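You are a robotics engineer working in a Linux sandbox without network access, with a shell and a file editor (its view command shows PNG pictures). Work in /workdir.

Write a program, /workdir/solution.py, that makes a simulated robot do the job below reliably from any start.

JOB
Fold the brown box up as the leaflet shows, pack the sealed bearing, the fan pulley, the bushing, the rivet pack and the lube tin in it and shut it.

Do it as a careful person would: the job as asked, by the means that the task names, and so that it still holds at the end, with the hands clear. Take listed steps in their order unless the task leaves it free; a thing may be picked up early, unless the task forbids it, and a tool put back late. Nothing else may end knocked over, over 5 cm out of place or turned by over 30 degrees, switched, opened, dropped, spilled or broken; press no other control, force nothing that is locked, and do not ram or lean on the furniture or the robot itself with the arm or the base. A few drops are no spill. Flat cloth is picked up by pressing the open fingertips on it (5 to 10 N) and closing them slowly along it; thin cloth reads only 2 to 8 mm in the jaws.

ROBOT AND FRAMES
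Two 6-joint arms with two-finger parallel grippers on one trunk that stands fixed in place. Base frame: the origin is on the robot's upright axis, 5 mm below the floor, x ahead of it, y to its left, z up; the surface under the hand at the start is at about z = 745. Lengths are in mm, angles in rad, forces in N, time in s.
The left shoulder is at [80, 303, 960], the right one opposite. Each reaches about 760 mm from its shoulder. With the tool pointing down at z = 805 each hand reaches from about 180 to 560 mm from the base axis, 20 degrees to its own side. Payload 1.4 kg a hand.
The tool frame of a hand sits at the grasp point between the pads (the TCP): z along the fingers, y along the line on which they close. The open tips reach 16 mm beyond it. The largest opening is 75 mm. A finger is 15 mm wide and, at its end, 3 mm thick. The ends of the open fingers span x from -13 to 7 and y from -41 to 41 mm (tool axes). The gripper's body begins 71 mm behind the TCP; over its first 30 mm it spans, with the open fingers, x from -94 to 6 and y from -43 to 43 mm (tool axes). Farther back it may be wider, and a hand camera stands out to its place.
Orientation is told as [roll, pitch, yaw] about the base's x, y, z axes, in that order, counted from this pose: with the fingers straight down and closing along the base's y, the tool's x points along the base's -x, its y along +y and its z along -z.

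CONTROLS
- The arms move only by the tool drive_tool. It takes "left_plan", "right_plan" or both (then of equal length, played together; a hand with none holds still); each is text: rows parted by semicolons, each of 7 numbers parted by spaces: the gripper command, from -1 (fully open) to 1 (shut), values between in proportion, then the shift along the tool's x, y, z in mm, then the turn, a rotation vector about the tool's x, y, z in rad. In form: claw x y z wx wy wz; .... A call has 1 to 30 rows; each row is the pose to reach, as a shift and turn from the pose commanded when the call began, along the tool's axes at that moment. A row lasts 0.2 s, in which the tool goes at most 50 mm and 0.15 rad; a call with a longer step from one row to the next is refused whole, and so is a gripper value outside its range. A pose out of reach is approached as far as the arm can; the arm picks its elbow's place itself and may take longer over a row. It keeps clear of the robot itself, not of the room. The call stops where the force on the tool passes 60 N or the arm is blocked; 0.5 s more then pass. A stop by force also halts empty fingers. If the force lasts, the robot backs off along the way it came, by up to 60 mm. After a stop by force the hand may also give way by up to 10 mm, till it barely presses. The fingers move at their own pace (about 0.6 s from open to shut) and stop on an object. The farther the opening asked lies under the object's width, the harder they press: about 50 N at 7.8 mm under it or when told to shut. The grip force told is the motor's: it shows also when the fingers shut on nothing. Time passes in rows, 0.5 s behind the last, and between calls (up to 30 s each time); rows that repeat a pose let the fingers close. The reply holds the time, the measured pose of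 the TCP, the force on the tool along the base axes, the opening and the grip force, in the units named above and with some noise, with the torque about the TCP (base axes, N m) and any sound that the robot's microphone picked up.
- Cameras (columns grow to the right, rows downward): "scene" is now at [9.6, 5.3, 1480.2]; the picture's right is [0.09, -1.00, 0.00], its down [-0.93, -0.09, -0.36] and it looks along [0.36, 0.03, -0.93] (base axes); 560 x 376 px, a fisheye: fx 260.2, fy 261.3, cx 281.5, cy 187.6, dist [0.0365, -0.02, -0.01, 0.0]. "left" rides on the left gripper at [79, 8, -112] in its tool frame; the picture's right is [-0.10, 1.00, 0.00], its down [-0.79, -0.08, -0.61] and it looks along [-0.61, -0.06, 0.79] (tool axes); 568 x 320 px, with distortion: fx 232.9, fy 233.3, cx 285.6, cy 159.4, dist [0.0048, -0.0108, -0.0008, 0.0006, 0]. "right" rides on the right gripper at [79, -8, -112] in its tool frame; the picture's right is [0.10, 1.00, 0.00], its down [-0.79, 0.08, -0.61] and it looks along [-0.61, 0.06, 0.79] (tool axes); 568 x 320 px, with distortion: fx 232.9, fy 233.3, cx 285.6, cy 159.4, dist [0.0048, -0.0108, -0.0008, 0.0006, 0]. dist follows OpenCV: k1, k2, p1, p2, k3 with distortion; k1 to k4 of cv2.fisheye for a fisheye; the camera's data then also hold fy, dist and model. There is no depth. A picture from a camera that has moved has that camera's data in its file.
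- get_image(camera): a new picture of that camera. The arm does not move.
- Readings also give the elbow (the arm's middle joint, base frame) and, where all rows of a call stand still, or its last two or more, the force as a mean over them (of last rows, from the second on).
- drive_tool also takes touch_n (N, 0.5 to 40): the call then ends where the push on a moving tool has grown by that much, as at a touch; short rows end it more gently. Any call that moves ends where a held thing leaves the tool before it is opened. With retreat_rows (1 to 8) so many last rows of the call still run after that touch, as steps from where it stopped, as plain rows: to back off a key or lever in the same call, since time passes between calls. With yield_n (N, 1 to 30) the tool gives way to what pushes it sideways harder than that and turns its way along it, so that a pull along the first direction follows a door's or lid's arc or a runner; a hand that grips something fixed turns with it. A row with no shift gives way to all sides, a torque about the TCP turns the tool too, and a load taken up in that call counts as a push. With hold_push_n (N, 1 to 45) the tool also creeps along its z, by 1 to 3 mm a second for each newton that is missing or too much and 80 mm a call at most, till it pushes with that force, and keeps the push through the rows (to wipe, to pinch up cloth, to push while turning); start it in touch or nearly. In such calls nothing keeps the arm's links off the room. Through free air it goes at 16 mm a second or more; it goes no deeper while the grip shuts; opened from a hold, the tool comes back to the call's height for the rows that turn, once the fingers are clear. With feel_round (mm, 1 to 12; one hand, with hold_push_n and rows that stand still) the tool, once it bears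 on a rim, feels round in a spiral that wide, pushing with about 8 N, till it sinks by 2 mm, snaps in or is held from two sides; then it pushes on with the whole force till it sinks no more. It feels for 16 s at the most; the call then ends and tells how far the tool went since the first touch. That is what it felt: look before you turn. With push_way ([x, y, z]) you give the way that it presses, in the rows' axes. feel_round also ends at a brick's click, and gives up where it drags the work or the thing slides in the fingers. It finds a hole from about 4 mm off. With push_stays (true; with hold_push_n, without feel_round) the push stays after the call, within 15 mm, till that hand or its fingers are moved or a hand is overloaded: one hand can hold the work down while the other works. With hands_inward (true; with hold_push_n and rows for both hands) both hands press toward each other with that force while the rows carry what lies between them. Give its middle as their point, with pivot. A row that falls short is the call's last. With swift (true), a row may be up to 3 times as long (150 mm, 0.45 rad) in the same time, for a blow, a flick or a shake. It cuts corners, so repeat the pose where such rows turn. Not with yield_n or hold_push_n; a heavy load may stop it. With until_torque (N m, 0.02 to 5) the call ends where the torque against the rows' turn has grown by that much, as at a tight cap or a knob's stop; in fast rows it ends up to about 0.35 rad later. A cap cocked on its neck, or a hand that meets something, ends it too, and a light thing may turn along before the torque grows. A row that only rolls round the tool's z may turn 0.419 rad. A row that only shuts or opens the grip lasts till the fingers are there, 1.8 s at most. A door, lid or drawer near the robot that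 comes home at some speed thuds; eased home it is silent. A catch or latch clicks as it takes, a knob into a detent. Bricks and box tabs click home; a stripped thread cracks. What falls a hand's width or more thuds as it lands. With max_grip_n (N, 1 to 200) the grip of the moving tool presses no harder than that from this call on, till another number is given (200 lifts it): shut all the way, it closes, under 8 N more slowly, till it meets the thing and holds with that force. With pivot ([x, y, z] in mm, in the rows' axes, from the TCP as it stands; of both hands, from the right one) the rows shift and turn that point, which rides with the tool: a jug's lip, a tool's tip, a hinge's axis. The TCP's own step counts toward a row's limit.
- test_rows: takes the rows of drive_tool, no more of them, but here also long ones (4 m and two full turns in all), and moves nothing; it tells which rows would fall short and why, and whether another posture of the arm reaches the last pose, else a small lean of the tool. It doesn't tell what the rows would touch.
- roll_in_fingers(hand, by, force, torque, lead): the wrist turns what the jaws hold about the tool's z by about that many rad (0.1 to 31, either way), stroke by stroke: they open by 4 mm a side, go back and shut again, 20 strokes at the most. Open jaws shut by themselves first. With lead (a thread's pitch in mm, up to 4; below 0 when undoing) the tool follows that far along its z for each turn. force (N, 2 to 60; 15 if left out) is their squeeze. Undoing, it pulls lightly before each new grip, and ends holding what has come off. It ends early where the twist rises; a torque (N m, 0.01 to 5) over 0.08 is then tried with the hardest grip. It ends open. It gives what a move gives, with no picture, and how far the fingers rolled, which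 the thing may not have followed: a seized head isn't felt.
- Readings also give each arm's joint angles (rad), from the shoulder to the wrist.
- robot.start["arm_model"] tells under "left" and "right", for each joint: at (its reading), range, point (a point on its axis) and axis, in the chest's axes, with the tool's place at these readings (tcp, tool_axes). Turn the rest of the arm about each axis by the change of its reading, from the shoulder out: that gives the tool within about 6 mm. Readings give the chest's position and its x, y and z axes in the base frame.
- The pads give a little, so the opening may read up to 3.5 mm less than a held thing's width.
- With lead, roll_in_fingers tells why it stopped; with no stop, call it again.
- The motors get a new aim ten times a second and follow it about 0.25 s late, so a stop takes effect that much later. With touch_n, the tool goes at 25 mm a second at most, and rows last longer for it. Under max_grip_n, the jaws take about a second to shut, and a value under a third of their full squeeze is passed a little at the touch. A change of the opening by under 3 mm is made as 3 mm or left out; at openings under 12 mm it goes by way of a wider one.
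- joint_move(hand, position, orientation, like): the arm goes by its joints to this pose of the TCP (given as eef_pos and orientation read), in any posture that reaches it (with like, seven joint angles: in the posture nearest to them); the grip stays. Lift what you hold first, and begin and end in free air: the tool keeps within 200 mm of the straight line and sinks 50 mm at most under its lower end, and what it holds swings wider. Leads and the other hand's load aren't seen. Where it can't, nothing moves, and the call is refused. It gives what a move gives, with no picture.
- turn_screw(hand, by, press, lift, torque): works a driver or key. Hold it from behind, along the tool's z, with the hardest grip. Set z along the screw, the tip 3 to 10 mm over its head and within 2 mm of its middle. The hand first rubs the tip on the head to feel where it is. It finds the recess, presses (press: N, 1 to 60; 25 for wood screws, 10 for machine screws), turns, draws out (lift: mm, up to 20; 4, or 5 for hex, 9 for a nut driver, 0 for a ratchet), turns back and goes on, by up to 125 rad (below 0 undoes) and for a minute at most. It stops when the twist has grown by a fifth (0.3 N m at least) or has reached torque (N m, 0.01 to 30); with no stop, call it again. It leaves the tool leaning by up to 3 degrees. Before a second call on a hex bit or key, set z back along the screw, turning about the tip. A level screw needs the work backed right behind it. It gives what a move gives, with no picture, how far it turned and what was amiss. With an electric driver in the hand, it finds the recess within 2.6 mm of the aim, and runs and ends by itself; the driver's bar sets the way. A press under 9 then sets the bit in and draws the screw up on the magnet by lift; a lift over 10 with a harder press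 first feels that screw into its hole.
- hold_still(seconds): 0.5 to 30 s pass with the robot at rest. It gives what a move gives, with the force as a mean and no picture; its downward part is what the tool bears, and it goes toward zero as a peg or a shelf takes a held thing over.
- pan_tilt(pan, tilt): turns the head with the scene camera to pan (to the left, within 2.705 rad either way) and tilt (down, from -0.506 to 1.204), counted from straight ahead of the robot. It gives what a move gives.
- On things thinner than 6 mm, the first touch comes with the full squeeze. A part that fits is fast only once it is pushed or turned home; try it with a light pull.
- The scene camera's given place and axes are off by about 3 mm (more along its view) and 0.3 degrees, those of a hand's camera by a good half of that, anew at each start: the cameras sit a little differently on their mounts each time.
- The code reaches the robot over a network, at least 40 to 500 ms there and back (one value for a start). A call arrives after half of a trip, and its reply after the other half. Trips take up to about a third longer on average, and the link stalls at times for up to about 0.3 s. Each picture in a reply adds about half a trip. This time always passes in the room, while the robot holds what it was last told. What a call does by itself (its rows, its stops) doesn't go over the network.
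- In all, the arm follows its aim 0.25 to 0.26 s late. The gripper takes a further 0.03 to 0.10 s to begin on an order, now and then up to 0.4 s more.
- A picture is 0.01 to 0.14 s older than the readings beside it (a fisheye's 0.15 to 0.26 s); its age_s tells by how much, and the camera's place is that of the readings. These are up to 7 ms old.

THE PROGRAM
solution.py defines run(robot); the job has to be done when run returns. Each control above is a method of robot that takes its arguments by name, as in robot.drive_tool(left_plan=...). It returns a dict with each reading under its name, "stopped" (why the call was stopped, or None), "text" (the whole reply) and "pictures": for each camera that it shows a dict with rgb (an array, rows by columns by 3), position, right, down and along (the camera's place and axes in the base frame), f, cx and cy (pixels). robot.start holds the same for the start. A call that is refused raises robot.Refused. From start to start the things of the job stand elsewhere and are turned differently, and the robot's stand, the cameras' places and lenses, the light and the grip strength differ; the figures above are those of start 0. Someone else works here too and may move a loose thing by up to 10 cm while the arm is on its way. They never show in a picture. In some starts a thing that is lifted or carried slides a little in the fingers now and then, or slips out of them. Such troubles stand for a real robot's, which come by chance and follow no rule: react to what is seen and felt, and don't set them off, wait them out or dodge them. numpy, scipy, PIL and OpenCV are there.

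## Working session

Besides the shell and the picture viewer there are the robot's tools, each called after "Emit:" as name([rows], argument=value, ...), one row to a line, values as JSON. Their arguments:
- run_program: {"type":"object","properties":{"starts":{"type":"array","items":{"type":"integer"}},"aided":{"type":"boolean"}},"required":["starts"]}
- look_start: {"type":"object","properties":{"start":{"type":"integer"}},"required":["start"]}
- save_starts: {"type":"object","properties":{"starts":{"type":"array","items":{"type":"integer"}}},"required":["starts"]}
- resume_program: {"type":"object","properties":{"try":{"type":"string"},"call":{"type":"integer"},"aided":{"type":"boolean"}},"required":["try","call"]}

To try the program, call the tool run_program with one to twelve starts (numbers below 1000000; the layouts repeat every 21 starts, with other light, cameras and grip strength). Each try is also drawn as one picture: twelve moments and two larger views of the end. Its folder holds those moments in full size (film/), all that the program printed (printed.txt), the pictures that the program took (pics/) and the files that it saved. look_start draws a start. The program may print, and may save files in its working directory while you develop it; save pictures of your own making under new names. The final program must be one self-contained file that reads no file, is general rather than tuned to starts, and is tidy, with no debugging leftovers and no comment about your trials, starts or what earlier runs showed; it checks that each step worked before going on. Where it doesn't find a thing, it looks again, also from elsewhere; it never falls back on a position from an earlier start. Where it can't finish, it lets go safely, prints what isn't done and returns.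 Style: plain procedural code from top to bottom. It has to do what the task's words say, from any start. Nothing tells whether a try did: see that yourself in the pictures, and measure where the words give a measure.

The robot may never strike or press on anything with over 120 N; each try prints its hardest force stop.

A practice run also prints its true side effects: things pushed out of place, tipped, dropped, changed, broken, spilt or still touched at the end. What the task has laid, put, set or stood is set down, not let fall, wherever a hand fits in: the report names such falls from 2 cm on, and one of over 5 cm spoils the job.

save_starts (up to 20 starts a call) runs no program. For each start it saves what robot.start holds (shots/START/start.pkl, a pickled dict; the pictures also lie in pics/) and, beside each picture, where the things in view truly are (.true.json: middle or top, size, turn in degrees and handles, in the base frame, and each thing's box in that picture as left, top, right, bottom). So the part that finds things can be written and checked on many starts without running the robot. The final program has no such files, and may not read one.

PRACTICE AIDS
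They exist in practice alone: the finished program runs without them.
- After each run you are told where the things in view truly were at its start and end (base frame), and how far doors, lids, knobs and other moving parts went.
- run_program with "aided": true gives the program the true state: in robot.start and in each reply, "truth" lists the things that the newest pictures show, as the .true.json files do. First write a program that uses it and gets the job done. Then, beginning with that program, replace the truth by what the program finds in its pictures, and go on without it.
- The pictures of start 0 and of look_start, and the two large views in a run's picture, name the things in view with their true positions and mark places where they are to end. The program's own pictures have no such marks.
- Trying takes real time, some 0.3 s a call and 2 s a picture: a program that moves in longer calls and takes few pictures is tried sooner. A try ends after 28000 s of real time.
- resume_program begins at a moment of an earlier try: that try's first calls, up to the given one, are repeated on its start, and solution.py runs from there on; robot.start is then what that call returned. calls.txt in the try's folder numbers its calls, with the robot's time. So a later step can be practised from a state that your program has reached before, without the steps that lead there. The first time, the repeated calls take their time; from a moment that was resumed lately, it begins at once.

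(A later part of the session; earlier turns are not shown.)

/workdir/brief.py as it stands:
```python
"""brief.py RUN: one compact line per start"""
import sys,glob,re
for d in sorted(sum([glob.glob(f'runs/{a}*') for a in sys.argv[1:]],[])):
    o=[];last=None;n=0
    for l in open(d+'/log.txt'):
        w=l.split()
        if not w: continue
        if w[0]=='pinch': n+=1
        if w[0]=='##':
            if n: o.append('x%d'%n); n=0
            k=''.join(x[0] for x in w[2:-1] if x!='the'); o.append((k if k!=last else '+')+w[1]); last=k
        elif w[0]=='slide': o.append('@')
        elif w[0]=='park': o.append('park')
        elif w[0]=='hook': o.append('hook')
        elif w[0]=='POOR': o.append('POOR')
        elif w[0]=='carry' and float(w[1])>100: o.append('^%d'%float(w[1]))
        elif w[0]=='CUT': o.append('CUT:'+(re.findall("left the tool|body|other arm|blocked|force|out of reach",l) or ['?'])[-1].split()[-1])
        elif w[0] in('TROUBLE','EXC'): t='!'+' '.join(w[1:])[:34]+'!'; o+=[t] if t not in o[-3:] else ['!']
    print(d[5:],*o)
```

Emit:
run_program(starts=[56,57,58,59,61,62], aided=true)

```text
start 56: the program ran to its end; ended at 138 s after 71 calls; force stops 0; side effects: none; picture: runs/089_start56/film.png
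truly, at the start (base frame, mm): brown box middle [414.0, -57.0, 746.0], turned -10.0 degrees; sealed bearing middle [583.0, -299.0, 753.0], turned 73.0 degrees; brown box inside top [414.0, -56.0, 748.0], turned -10.0 degrees; fan pulley middle [381.0, -401.0, 757.0], turned 43.0 degrees; bushing middle [356.0, -303.0, 753.0], turned 131.0 degrees; rivet pack middle [449.0, 434.0, 756.0], turned -156.0 degrees; lube tin middle [623.0, 288.0, 756.0], turned 139.0 degrees; brown box left front ear middle [269.0, -151.0, 746.0], turned to -0.0 degrees (shut 90.0, open 0.0); brown box front wall middle [393.0, -171.0, 746.0], turned to -0.0 degrees (shut 90.0, open 0.0); brown box left side middle [290.0, -35.0, 746.0], turned to 0.0 degrees (shut 90.0, open 0.0); brown box wall top middle [388.0, -198.0, 746.0], turned to -0.0 degrees (shut 90.0, open 0.0); brown box inner wall middle [384.0, -225.0, 746.0], turned to 0.0 degrees (shut 90.0, open 0.0); brown box left lid wing middle [341.0, 189.0, 746.0], turned to 0.0 degrees (shut 90.0, open 0.0); brown box lid flap middle [473.0, 270.0, 746.0], turned to 0.0 degrees (shut 90.0, open 0.0); brown box left back ear middle [311.0, 78.0, 746.0], turned to 0.0 degrees (shut 90.0, open 0.0); brown box right front ear middle [516.0, -195.0, 746.0], turned to -0.0 degrees (shut 90.0, open 0.0)
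truly, at the end (base frame, mm): brown box middle [414.0, -57.0, 746.0], turned -10.0 degrees; sealed bearing middle [583.0, -299.0, 753.0], turned 73.0 degrees; brown box inside top [414.0, -56.0, 748.0], turned -10.0 degrees; fan pulley middle [381.0, -401.0, 757.0], turned 43.0 degrees; bushing middle [356.0, -303.0, 753.0], turned 131.0 degrees; rivet pack middle [449.0, 434.0, 756.0], turned -156.0 degrees; lube tin middle [623.0, 288.0, 756.0], turned 139.0 degrees; brown box left lid wing middle [341.0, 189.0, 746.0], turned to 0.0 degrees (shut 90.0, open 0.0); brown box left front ear middle [269.0, -151.0, 746.0], turned to -0.0 degrees (shut 90.0, open 0.0); brown box inner wall middle [384.0, -225.0, 746.0], turned to 0.0 degrees (shut 90.0, open 0.0); brown box wall top middle [388.0, -198.0, 746.0], turned to -0.0 degrees (shut 90.0, open 0.0); brown box left back ear middle [311.0, 78.0, 746.0], turned to 0.0 degrees (shut 90.0, open 0.0); brown box front wall middle [393.0, -171.0, 746.0], turned to -0.0 degrees (shut 90.0, open 0.0); brown box lid flap middle [473.0, 270.0, 746.0], turned to 0.0 degrees (shut 90.0, open 0.0); brown box lid middle [454.0, 165.0, 746.0], turned to 0.0 degrees (shut 90.0, open 0.0); brown box left side middle [290.0, -35.0, 746.0], turned to 0.0 degrees (shut 90.0, open 0.0)
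truly, parts that move: brown box left front ear turns from 90 (shut) to 0 (open) degrees: -0 at the start, -0 to -0 on the way, -0 at the end; brown box front wall turns from 90 (shut) to 0 (open) degrees: -0 at the start, -0 to -0 on the way, -0 at the end; brown box left side turns from 90 (shut) to 0 (open) degrees: 0 at the start, 0 to 0 on the way, 0 at the end; brown box wall top turns from 90 (shut) to 0 (open) degrees: -0 at the start, -0 to -0 on the way, -0 at the end; brown box inner wall turns from 90 (shut) to 0 (open) degrees: 0 at the start, 0 to 0 on the way, 0 at the end; brown box left lid wing turns from 90 (shut) to 0 (open) degrees: 0 at the start, 0 to 0 on the way, 0 at the end; brown box lid flap turns from 90 (shut) to 0 (open) degrees: 0 at the start, 0 to 0 on the way, 0 at the end; brown box left back ear turns from 90 (shut) to 0 (open) degrees: 0 at the start, 0 to 0 on the way, 0 at the end
Stopped, not found: sealed bearing. Not done: finding the things, folding the sides and ears, folding the front wall, folding the back wall and lid, packing the parts, shutting the box.

start 57: the program ran to its end; ended at 2490 s after 1316 calls; force stops 1, the hardest at 64 N; side effects: none; picture: runs/089_start57/film.png
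truly, at the start (base frame, mm): brown box middle [367.0, -94.0, 750.0], turned 7.0 degrees; sealed bearing middle [460.0, -346.0, 756.0], turned -154.0 degrees; brown box inside top [366.0, -92.0, 751.0], turned 7.0 degrees; fan pulley middle [272.0, -416.0, 760.0], turned -136.0 degrees; bushing middle [373.0, -340.0, 757.0], turned -68.0 degrees; rivet pack middle [647.0, 275.0, 759.0], turned 47.0 degrees; lube tin middle [457.0, 294.0, 758.0], turned 128.0 degrees; brown box front wall middle [380.0, -209.0, 750.0], turned to -0.0 degrees (shut 90.0, open 0.0); brown box wall top middle [383.0, -236.0, 750.0], turned to -0.0 degrees (shut 90.0, open 0.0); brown box left front ear middle [256.0, -225.0, 750.0], turned to -0.0 degrees (shut 90.0, open 0.0); brown box inner wall middle [386.0, -263.0, 750.0], turned to 0.0 degrees (shut 90.0, open 0.0); brown box left side middle [242.0, -109.0, 750.0], turned to 0.0 degrees (shut 90.0, open 0.0); brown box lid flap middle [327.0, 236.0, 750.0], turned to 0.0 degrees (shut 90.0, open 0.0); brown box right front ear middle [505.0, -196.0, 750.0], turned to -0.0 degrees (shut 90.0, open 0.0); brown box right side middle [491.0, -79.0, 750.0], turned to 0.0 degrees (shut 90.0, open 0.0); brown box back wall middle [353.0, 21.0, 750.0], turned to -0.0 degrees (shut 90.0, open 0.0)
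truly, at the end (base frame, mm): brown box wall top middle [380.0, -209.0, 798.0], turned to 79.7 degrees (shut 90.0, open 0.0); brown box front wall middle [379.0, -213.0, 774.0], turned to 89.5 degrees (shut 90.0, open 0.0); brown box inner wall middle [381.0, -206.0, 775.0], turned to 99.3 degrees (shut 90.0, open 0.0); brown box left side middle [299.0, -102.0, 774.0], turned to 89.5 degrees (shut 90.0, open 0.0); brown box left lid wing middle [306.0, -99.0, 776.0], turned to 94.1 degrees (shut 90.0, open 0.0); brown box lid middle [400.0, -116.0, 794.0], turned to 94.3 degrees (shut 90.0, open 0.0); brown box left back ear middle [344.0, -21.0, 774.0], turned to 89.4 degrees (shut 90.0, open 0.0); brown box right side middle [498.0, -144.0, 774.0], turned to 89.5 degrees (shut 90.0, open 0.0); brown box back wall middle [418.0, -32.0, 774.0], turned to 87.8 degrees (shut 90.0, open 0.0)
truly, parts that move: brown box front wall turns from 90 (shut) to 0 (open) degrees: -0 at the start, -0.1 to 90.9 on the way, 89.5 at the end; brown box wall top turns from 90 (shut) to 0 (open) degrees: -0 at the start, -1.5 to 81.2 on the way, 79.7 at the end; brown box left front ear turns from 90 (shut) to 0 (open) degrees: -0 at the start, -10 to 139.4 on the way, 89.6 at the end; brown box inner wall turns from 90 (shut) to 0 (open) degrees: 0 at the start, -0.4 to 122.5 on the way, 99.3 at the end; brown box left side turns from 90 (shut) to 0 (open) degrees: 0 at the start, 0 to 139.3 on the way, 89.5 at the end; brown box lid flap turns from 90 (shut) to 0 (open) degrees: 0 at the start, 0 to 113.7 on the way, 85.5 at the end; brown box right front ear turns from 90 (shut) to 0 (open) degrees: -0 at the start, -5 to 142.4 on the way, 89.6 at the end; brown box right side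 turns from 90 (shut) to 0 (open) degrees: 0 at the start, 0 to 136.9 on the way, 89.5 at the end
fold the left wing: a move was cut short: stopped in row 3 (left hand): the force on the tool passed its limit at 64 N (the readings are from after the stop); the commanded pose is now the measured one

start 58: the program ran to its end; ended at 2020 s after 1048 calls; force stops 0; side effects: none; picture: runs/089_start58/film.png
truly, at the start (base frame, mm): brown box middle [512.0, 13.0, 734.0], turned 27.0 degrees; sealed bearing middle [700.0, -257.0, 741.0], turned -170.0 degrees; brown box inside top [512.0, 15.0, 736.0], turned 27.0 degrees; fan pulley middle [507.0, -357.0, 745.0], turned -144.0 degrees; bushing middle [426.0, -291.0, 741.0], turned -45.0 degrees; rivet pack middle [436.0, 386.0, 744.0], turned -50.0 degrees; lube tin middle [309.0, 417.0, 742.0], turned 56.0 degrees; brown box left lid wing middle [305.0, 165.0, 734.0], turned to 0.0 degrees (shut 90.0, open 0.0); brown box left back ear middle [348.0, 59.0, 734.0], turned to 0.0 degrees (shut 90.0, open 0.0); brown box lid middle [409.0, 215.0, 734.0], turned to 0.0 degrees (shut 90.0, open 0.0); brown box back wall middle [460.0, 117.0, 734.0], turned to -0.0 degrees (shut 90.0, open 0.0); brown box lid flap middle [361.0, 309.0, 734.0], turned to 0.0 degrees (shut 90.0, open 0.0); brown box left side middle [400.0, -44.0, 734.0], turned to 0.0 degrees (shut 90.0, open 0.0); brown box right lid wing middle [511.0, 270.0, 734.0], turned to 0.0 degrees (shut 90.0, open 0.0); brown box right back ear middle [572.0, 173.0, 734.0], turned to 0.0 degrees (shut 90.0, open 0.0); brown box left front ear middle [454.0, -148.0, 734.0], turned to -0.0 degrees (shut 90.0, open 0.0)
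truly, at the end (base frame, mm): brown box wall top middle [412.0, -184.0, 783.0], turned to 78.8 degrees (shut 90.0, open 0.0); brown box front wall middle [411.0, -187.0, 758.0], turned to 89.5 degrees (shut 90.0, open 0.0); brown box inner wall middle [413.0, -181.0, 760.0], turned to 100.2 degrees (shut 90.0, open 0.0); brown box left side middle [354.0, -63.0, 758.0], turned to 90.0 degrees (shut 90.0, open 0.0); brown box left lid wing middle [360.0, -60.0, 760.0], turned to 91.8 degrees (shut 90.0, open 0.0); brown box lid middle [450.0, -96.0, 779.0], turned to 94.6 degrees (shut 90.0, open 0.0); brown box left back ear middle [414.0, 8.0, 758.0], turned to 89.9 degrees (shut 90.0, open 0.0); brown box right side middle [540.0, -143.0, 758.0], turned to 89.6 degrees (shut 90.0, open 0.0)
truly, parts that move: brown box left lid wing turns from 90 (shut) to 0 (open) degrees: 0 at the start, -0.1 to 155.6 on the way, 91.8 at the end; brown box left back ear turns from 90 (shut) to 0 (open) degrees: 0 at the start, -18.4 to 156.4 on the way, 89.9 at the end; brown box lid turns from 90 (shut) to 0 (open) degrees: 0 at the start, -0.5 to 94.6 on the way, 94.6 at the end; brown box back wall turns from 90 (shut) to 0 (open) degrees: -0 at the start, -0.7 to 90.6 on the way, 87.6 at the end; brown box lid flap turns from 90 (shut) to 0 (open) degrees: 0 at the start, -0.1 to 108.2 on the way, 85.1 at the end; brown box left side turns from 90 (shut) to 0 (open) degrees: 0 at the start, 0 to 142.7 on the way, 90 at the end; brown box right lid wing turns from 90 (shut) to 0 (open) degrees: 0 at the start, 0 to 155.5 on the way, 92.2 at the end; brown box right back ear turns from 90 (shut) to 0 (open) degrees: 0 at the start, -9.2 to 157.6 on the way, 89.7 at the end

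start 59: the program ran to its end; ended at 144 s after 70 calls; force stops 0; side effects: none; picture: runs/089_start59/film.png
truly, at the start (base frame, mm): brown box middle [438.0, -299.0, 742.0], turned 16.0 degrees; sealed bearing middle [358.0, -518.0, 748.0], turned 142.0 degrees; brown box inside top [438.0, -298.0, 743.0], turned 16.0 degrees; fan pulley middle [461.0, -628.0, 751.0], turned -119.0 degrees; bushing middle [343.0, -665.0, 748.0], turned 103.0 degrees; rivet pack middle [411.0, 143.0, 751.0], turned -78.0 degrees; lube tin middle [651.0, 29.0, 751.0], turned -42.0 degrees; brown box left front ear middle [351.0, -447.0, 742.0], turned to -0.0 degrees (shut 90.0, open 0.0); brown box left side middle [318.0, -334.0, 742.0], turned to 0.0 degrees (shut 90.0, open 0.0); brown box front wall middle [471.0, -410.0, 742.0], turned to -0.0 degrees (shut 90.0, open 0.0); brown box wall top middle [478.0, -437.0, 742.0], turned to -0.0 degrees (shut 90.0, open 0.0); brown box inner wall middle [486.0, -462.0, 742.0], turned to 0.0 degrees (shut 90.0, open 0.0); brown box left back ear middle [286.0, -224.0, 742.0], turned to 0.0 degrees (shut 90.0, open 0.0); brown box back wall middle [406.0, -188.0, 742.0], turned to -0.0 degrees (shut 90.0, open 0.0); brown box lid flap middle [345.0, 20.0, 742.0], turned to 0.0 degrees (shut 90.0, open 0.0); brown box right front ear middle [592.0, -377.0, 742.0], turned to -0.0 degrees (shut 90.0, open 0.0)
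truly, at the end (base frame, mm): brown box middle [438.0, -299.0, 742.0], turned 16.0 degrees; sealed bearing middle [358.0, -518.0, 748.0], turned 142.0 degrees; brown box inside top [438.0, -298.0, 743.0], turned 16.0 degrees; fan pulley middle [461.0, -628.0, 751.0], turned -119.0 degrees; bushing middle [343.0, -665.0, 748.0], turned 103.0 degrees; rivet pack middle [411.0, 143.0, 751.0], turned -78.0 degrees; lube tin middle [651.0, 29.0, 751.0], turned -42.0 degrees; brown box left side middle [318.0, -334.0, 742.0], turned to 0.0 degrees (shut 90.0, open 0.0); brown box left back ear middle [286.0, -224.0, 742.0], turned to 0.0 degrees (shut 90.0, open 0.0); brown box left front ear middle [351.0, -447.0, 742.0], turned to -0.0 degrees (shut 90.0, open 0.0); brown box left lid wing middle [263.0, -111.0, 742.0], turned to 0.0 degrees (shut 90.0, open 0.0); brown box back wall middle [406.0, -188.0, 742.0], turned to -0.0 degrees (shut 90.0, open 0.0); brown box front wall middle [471.0, -410.0, 742.0], turned to -0.0 degrees (shut 90.0, open 0.0); brown box lid middle [375.0, -82.0, 742.0], turned to -0.0 degrees (shut 90.0, open 0.0); brown box wall top middle [478.0, -437.0, 742.0], turned to -0.0 degrees (shut 90.0, open 0.0); brown box inner wall middle [486.0, -462.0, 742.0], turned to 0.0 degrees (shut 90.0, open 0.0)
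truly, parts that move: brown box left front ear turns from 90 (shut) to 0 (open) degrees: -0 at the start, -0 to -0 on the way, -0 at the end; brown box left side turns from 90 (shut) to 0 (open) degrees: 0 at the start, 0 to 0 on the way, 0 at the end; brown box front wall turns from 90 (shut) to 0 (open) degrees: -0 at the start, -0 to -0 on the way, -0 at the end; brown box wall top turns from 90 (shut) to 0 (open) degrees: -0 at the start, -0 to -0 on the way, -0 at the end; brown box inner wall turns from 90 (shut) to 0 (open) degrees: 0 at the start, 0 to 0 on the way, 0 at the end; brown box left back ear turns from 90 (shut) to 0 (open) degrees: 0 at the start, 0 to 0 on the way, 0 at the end; brown box back wall turns from 90 (shut) to 0 (open) degrees: -0 at the start, -0 to -0 on the way, -0 at the end; brown box lid flap turns from 90 (shut) to 0 (open) degrees: 0 at the start, 0 to 0 on the way, 0 at the end
Stopped, not found: fan pulley. Not done: finding the things, folding the sides and ears, folding the front wall, folding the back wall and lid, packing the parts, shutting the box.

start 61: the program ran to its end; ended at 1057 s after 448 calls; force stops 2, the hardest at 61 N; side effects: spares box front is still touched; spares box inner is still touched; picture: runs/089_start61/film.png
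truly, at the start (base frame, mm): brown box middle [439.0, -212.0, 748.0], turned -27.0 degrees; sealed bearing middle [542.0, -434.0, 754.0], turned -27.0 degrees; brown box inside top [440.0, -211.0, 750.0], turned -27.0 degrees; fan pulley middle [381.0, -564.0, 758.0], turned 79.0 degrees; bushing middle [521.0, -621.0, 755.0], turned -33.0 degrees; rivet pack middle [758.0, 159.0, 757.0], turned -114.0 degrees; lube tin middle [445.0, 171.0, 757.0], turned -123.0 degrees; brown box left back ear middle [380.0, -52.0, 748.0], turned to 0.0 degrees (shut 90.0, open 0.0); brown box left side middle [327.0, -155.0, 748.0], turned to 0.0 degrees (shut 90.0, open 0.0); brown box left lid wing middle [441.0, 45.0, 748.0], turned to 0.0 degrees (shut 90.0, open 0.0); brown box left front ear middle [274.0, -259.0, 748.0], turned to -0.0 degrees (shut 90.0, open 0.0); brown box back wall middle [492.0, -109.0, 748.0], turned to -0.0 degrees (shut 90.0, open 0.0); brown box lid middle [543.0, -11.0, 748.0], turned to 0.0 degrees (shut 90.0, open 0.0); brown box front wall middle [386.0, -315.0, 748.0], turned to -0.0 degrees (shut 90.0, open 0.0); brown box wall top middle [374.0, -339.0, 748.0], turned to -0.0 degrees (shut 90.0, open 0.0); brown box inner wall middle [361.0, -363.0, 748.0], turned to 0.0 degrees (shut 90.0, open 0.0)
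truly, at the end (base frame, mm): brown box middle [267.0, -276.0, 889.0], turned -8.0 degrees; sealed bearing middle [542.0, -434.0, 754.0], turned -27.0 degrees; brown box inside top [267.0, -274.0, 889.0], turned -8.0 degrees; fan pulley middle [381.0, -564.0, 758.0], turned 79.0 degrees; bushing middle [521.0, -621.0, 755.0], turned -33.0 degrees; rivet pack middle [758.0, 159.0, 757.0], turned -114.0 degrees; lube tin middle [446.0, 372.0, 757.0], turned -32.0 degrees; brown box left front ear middle [172.0, -332.0, 931.0], turned to 89.2 degrees (shut 90.0, open 0.0); brown box wall top middle [238.0, -334.0, 972.0], turned to 41.1 degrees (shut 90.0, open 0.0); brown box inner wall middle [245.0, -323.0, 952.0], turned to 95.7 degrees (shut 90.0, open 0.0); brown box front wall middle [242.0, -347.0, 949.0], turned to 85.9 degrees (shut 90.0, open 0.0); brown box left side middle [165.0, -250.0, 886.0], turned to 87.1 degrees (shut 90.0, open 0.0); brown box left back ear middle [211.0, -176.0, 856.0], turned to 90.5 degrees (shut 90.0, open 0.0); brown box right side middle [362.0, -279.0, 934.0], turned to 87.1 degrees (shut 90.0, open 0.0); brown box back wall middle [294.0, -174.0, 841.0], turned to 2.4 degrees (shut 90.0, open 0.0); brown box right back ear middle [357.0, -197.0, 891.0], turned to 88.8 degrees (shut 90.0, open 0.0)
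truly, parts that move: brown box left back ear turns from 90 (shut) to 0 (open) degrees: 0 at the start, -11.6 to 155 on the way, 90.5 at the end; brown box left side turns from 90 (shut) to 0 (open) degrees: 0 at the start, 0 to 140.1 on the way, 87.1 at the end; brown box left lid wing turns from 90 (shut) to 0 (open) degrees: 0 at the start, 0 to 0.1 on the way, 0.1 at the end; brown box left front ear turns from 90 (shut) to 0 (open) degrees: -0 at the start, -11.6 to 139.4 on the way, 89.2 at the end; brown box back wall turns from 90 (shut) to 0 (open) degrees: -0 at the start, -0.3 to 3.1 on the way, 2.4 at the end; brown box lid turns from 90 (shut) to 0 (open) degrees: 0 at the start, 0 to 2.5 on the way, 2.5 at the end; brown box front wall turns from 90 (shut) to 0 (open) degrees: -0 at the start, -0.3 to 90.6 on the way, 85.9 at the end; brown box wall top turns from 90 (shut) to 0 (open) degrees: -0 at the start, -0.3 to 60.5 on the way, 41.1 at the end
fold the right side: the jaws did not get the lube tin
fold the right side: a move was cut short: stopped in row 21 (right hand): the force on the tool passed its limit at 60 N (the readings are from after the stop); the commanded pose is now the measured one
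lock the inner wall: a move was cut short: stopped in row 3 (right hand): the force on the tool passed its limit at 61 N (the readings are from after the stop); the commanded pose is now the measured one
Stopped, the box does not look as it should. Not done: folding the front wall, folding the back wall and lid, packing the parts, shutting the box.

start 62: the program ran to its end; ended at 1820 s after 889 calls; force stops 0; side effects: none; picture: runs/089_start62/film.png
truly, at the start (base frame, mm): brown box middle [446.0, -77.0, 733.0], turned -16.0 degrees; sealed bearing middle [590.0, -348.0, 739.0], turned 0.0 degrees; brown box inside top [447.0, -75.0, 734.0], turned -16.0 degrees; fan pulley middle [488.0, -402.0, 741.0], turned 29.0 degrees; bushing middle [575.0, -461.0, 739.0], turned 166.0 degrees; lube tin middle [743.0, 182.0, 741.0], turned -9.0 degrees; brown box left back ear middle [357.0, 68.0, 733.0], turned to 0.0 degrees (shut 90.0, open 0.0); brown box left side middle [325.0, -43.0, 733.0], turned to 0.0 degrees (shut 90.0, open 0.0); brown box left lid wing middle [397.0, 175.0, 733.0], turned to 0.0 degrees (shut 90.0, open 0.0); brown box left front ear middle [293.0, -156.0, 733.0], turned to -0.0 degrees (shut 90.0, open 0.0); brown box back wall middle [478.0, 34.0, 733.0], turned to -0.0 degrees (shut 90.0, open 0.0); brown box lid middle [508.0, 141.0, 733.0], turned to 0.0 degrees (shut 90.0, open 0.0); brown box front wall middle [414.0, -188.0, 733.0], turned to -0.0 degrees (shut 90.0, open 0.0); brown box wall top middle [407.0, -215.0, 733.0], turned to -0.0 degrees (shut 90.0, open 0.0); brown box inner wall middle [400.0, -240.0, 733.0], turned to 0.0 degrees (shut 90.0, open 0.0); brown box right back ear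 middle [598.0, 0.0, 733.0], turned to 0.0 degrees (shut 90.0, open 0.0)
truly, at the end (base frame, mm): brown box wall top middle [388.0, -221.0, 781.0], turned to 80.7 degrees (shut 90.0, open 0.0); brown box front wall middle [387.0, -224.0, 757.0], turned to 89.5 degrees (shut 90.0, open 0.0); brown box inner wall middle [389.0, -218.0, 758.0], turned to 98.3 degrees (shut 90.0, open 0.0); brown box lid flap middle [391.0, -214.0, 761.0], turned to 87.0 degrees (shut 90.0, open 0.0); brown box left side middle [324.0, -103.0, 757.0], turned to 90.6 degrees (shut 90.0, open 0.0); brown box left lid wing middle [331.0, -102.0, 762.0], turned to 96.1 degrees (shut 90.0, open 0.0); brown box lid middle [421.0, -132.0, 780.0], turned to 92.7 degrees (shut 90.0, open 0.0); brown box left back ear middle [380.0, -30.0, 756.0], turned to 89.4 degrees (shut 90.0, open 0.0); brown box right side middle [514.0, -174.0, 757.0], turned to 89.6 degrees (shut 90.0, open 0.0); brown box back wall middle [451.0, -51.0, 757.0], turned to 87.4 degrees (shut 90.0, open 0.0)
truly, parts that move: brown box left back ear turns from 90 (shut) to 0 (open) degrees: 0 at the start, -17.9 to 151 on the way, 89.4 at the end; brown box left side turns from 90 (shut) to 0 (open) degrees: 0 at the start, 0 to 142.5 on the way, 90.6 at the end; brown box left lid wing turns from 90 (shut) to 0 (open) degrees: 0 at the start, 0 to 162.3 on the way, 96.1 at the end; brown box left front ear turns from 90 (shut) to 0 (open) degrees: -0 at the start, -4.3 to 139.1 on the way, 89.6 at the end; brown box back wall turns from 90 (shut) to 0 (open) degrees: -0 at the start, -0.3 to 90.5 on the way, 87.4 at the end; brown box lid turns from 90 (shut) to 0 (open) degrees: 0 at the start, -0.5 to 92.7 on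 the way, 92.7 at the end; brown box front wall turns from 90 (shut) to 0 (open) degrees: -0 at the start, -1.1 to 91.2 on the way, 89.5 at the end; brown box wall top turns from 90 (shut) to 0 (open) degrees: -0 at the start, -0.9 to 82.2 on the way, 80.7 at the end
```

```bash
cd /workdir; python brief.py 089
```

```text
089_start56 e71
089_start57 frs65 x6 fls128 @ park x6 flfe224 @ park park frfe283 flbe302 +320 frbe338 +356 ffw374 x1 +401 CUT:tool x1 +430 liw453 flw478 x6 +609 x8 +828 @ CUT:? CUT:body CUT:body CUT:body CUT:body CUT:force !a move was cut short: stopped in r! CUT:body x3 +926 @ CUT:body CUT:body CUT:body CUT:body x6 frw1026 x4 ff1082 x3 ll1124 @ rbw1154 pb1170 plt1192 ^171 prp1216 ^220 pfp1239 psb1260 sl1282 e1316
089_start58 fls51 x6 frs178 @ park park x2 +252 x5 flfe304 @ frfe333 flbe352 @ park +395 frbe413 @ +441 ffw459 CUT:tool x1 +489 CUT:tool x1 +520 @ liw553 @ flw587 @ x5 +666 @ x1 frw693 @ x3 +741 x2 ff766 x3 ll818 @ rbw848 @ pb874 prp896 +922 plt943 psb968 pfp990 sl1014 e1048
089_start59 e70
089_start61 fls56 x5 frs113 @ park !the jaws did not get the lube tin! +127 @ CUT:force !a move was cut short: stopped in r! x1 +165 x5 flfe218 @ park frfe262 flbe281 +299 frbe317 +335 ffw353 CUT:tool x1 +384 liw407 @ CUT:tool CUT:force !a move was cut short: stopped in r! POOR e448
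089_start62 fls47 x7 frs134 @ x2 +173 x4 flfe217 @ frfe246 flbe265 +283 frbe301 @ +329 ffw347 @ x1 +387 x1 +416 liw439 flw464 @ x2 +512 x1 +535 @ x3 frw586 @ x3 ff636 x3 ll671 @ rbw701 @ pb727 plt748 hook +756 ^120 prp779 hook +788 psb811 pfp833 sl855 e889
```

```bash
cd /workdir && ls && wc -l src/*.py && ls runs | tail -12
```

```text
__pycache__
brief.py
build.py
cal0.py
cal1.py
data.py
dev.py
dry.py
dry_a.txt
dry_b.txt
ed.py
ev2.pkl
ev2.py
evparts.py
exp.py
exp_edge.py
exp_full.py
exp_lid.py
exp_shut.py
final.py
flat0.py
geo.py
kin.py
lg.py
mkparts.py
mkworlds.py
mont.py
old
parts.pkl
parts.py
pics
rec.py
relook.py
runs
shots
solution.py
src
start0
strokes.py
stub.py
sync.py
t1.py
t10.py
t2.py
t3.py
t4.py
t5.py
t6.py
t7.py
t8.py
t9.py
tab.py
tips.py
top.py
v
worlds
    77 src/a_base.py
   135 src/b_arm.py
   113 src/c_box.py
   171 src/d_room.py
   250 src/e_move.py
   273 src/f_see.py
   216 src/g_find.py
   226 src/g_look.py
   321 src/h_carry.py
   216 src/i_work.py
   525 src/j_fold.py
   104 src/k_run.py
  2627 total
083_start60
084_start60
085_start47
086_start47
087_start47
088_start47
089_start56
089_start57
089_start58
089_start59
089_start61
089_start62
```

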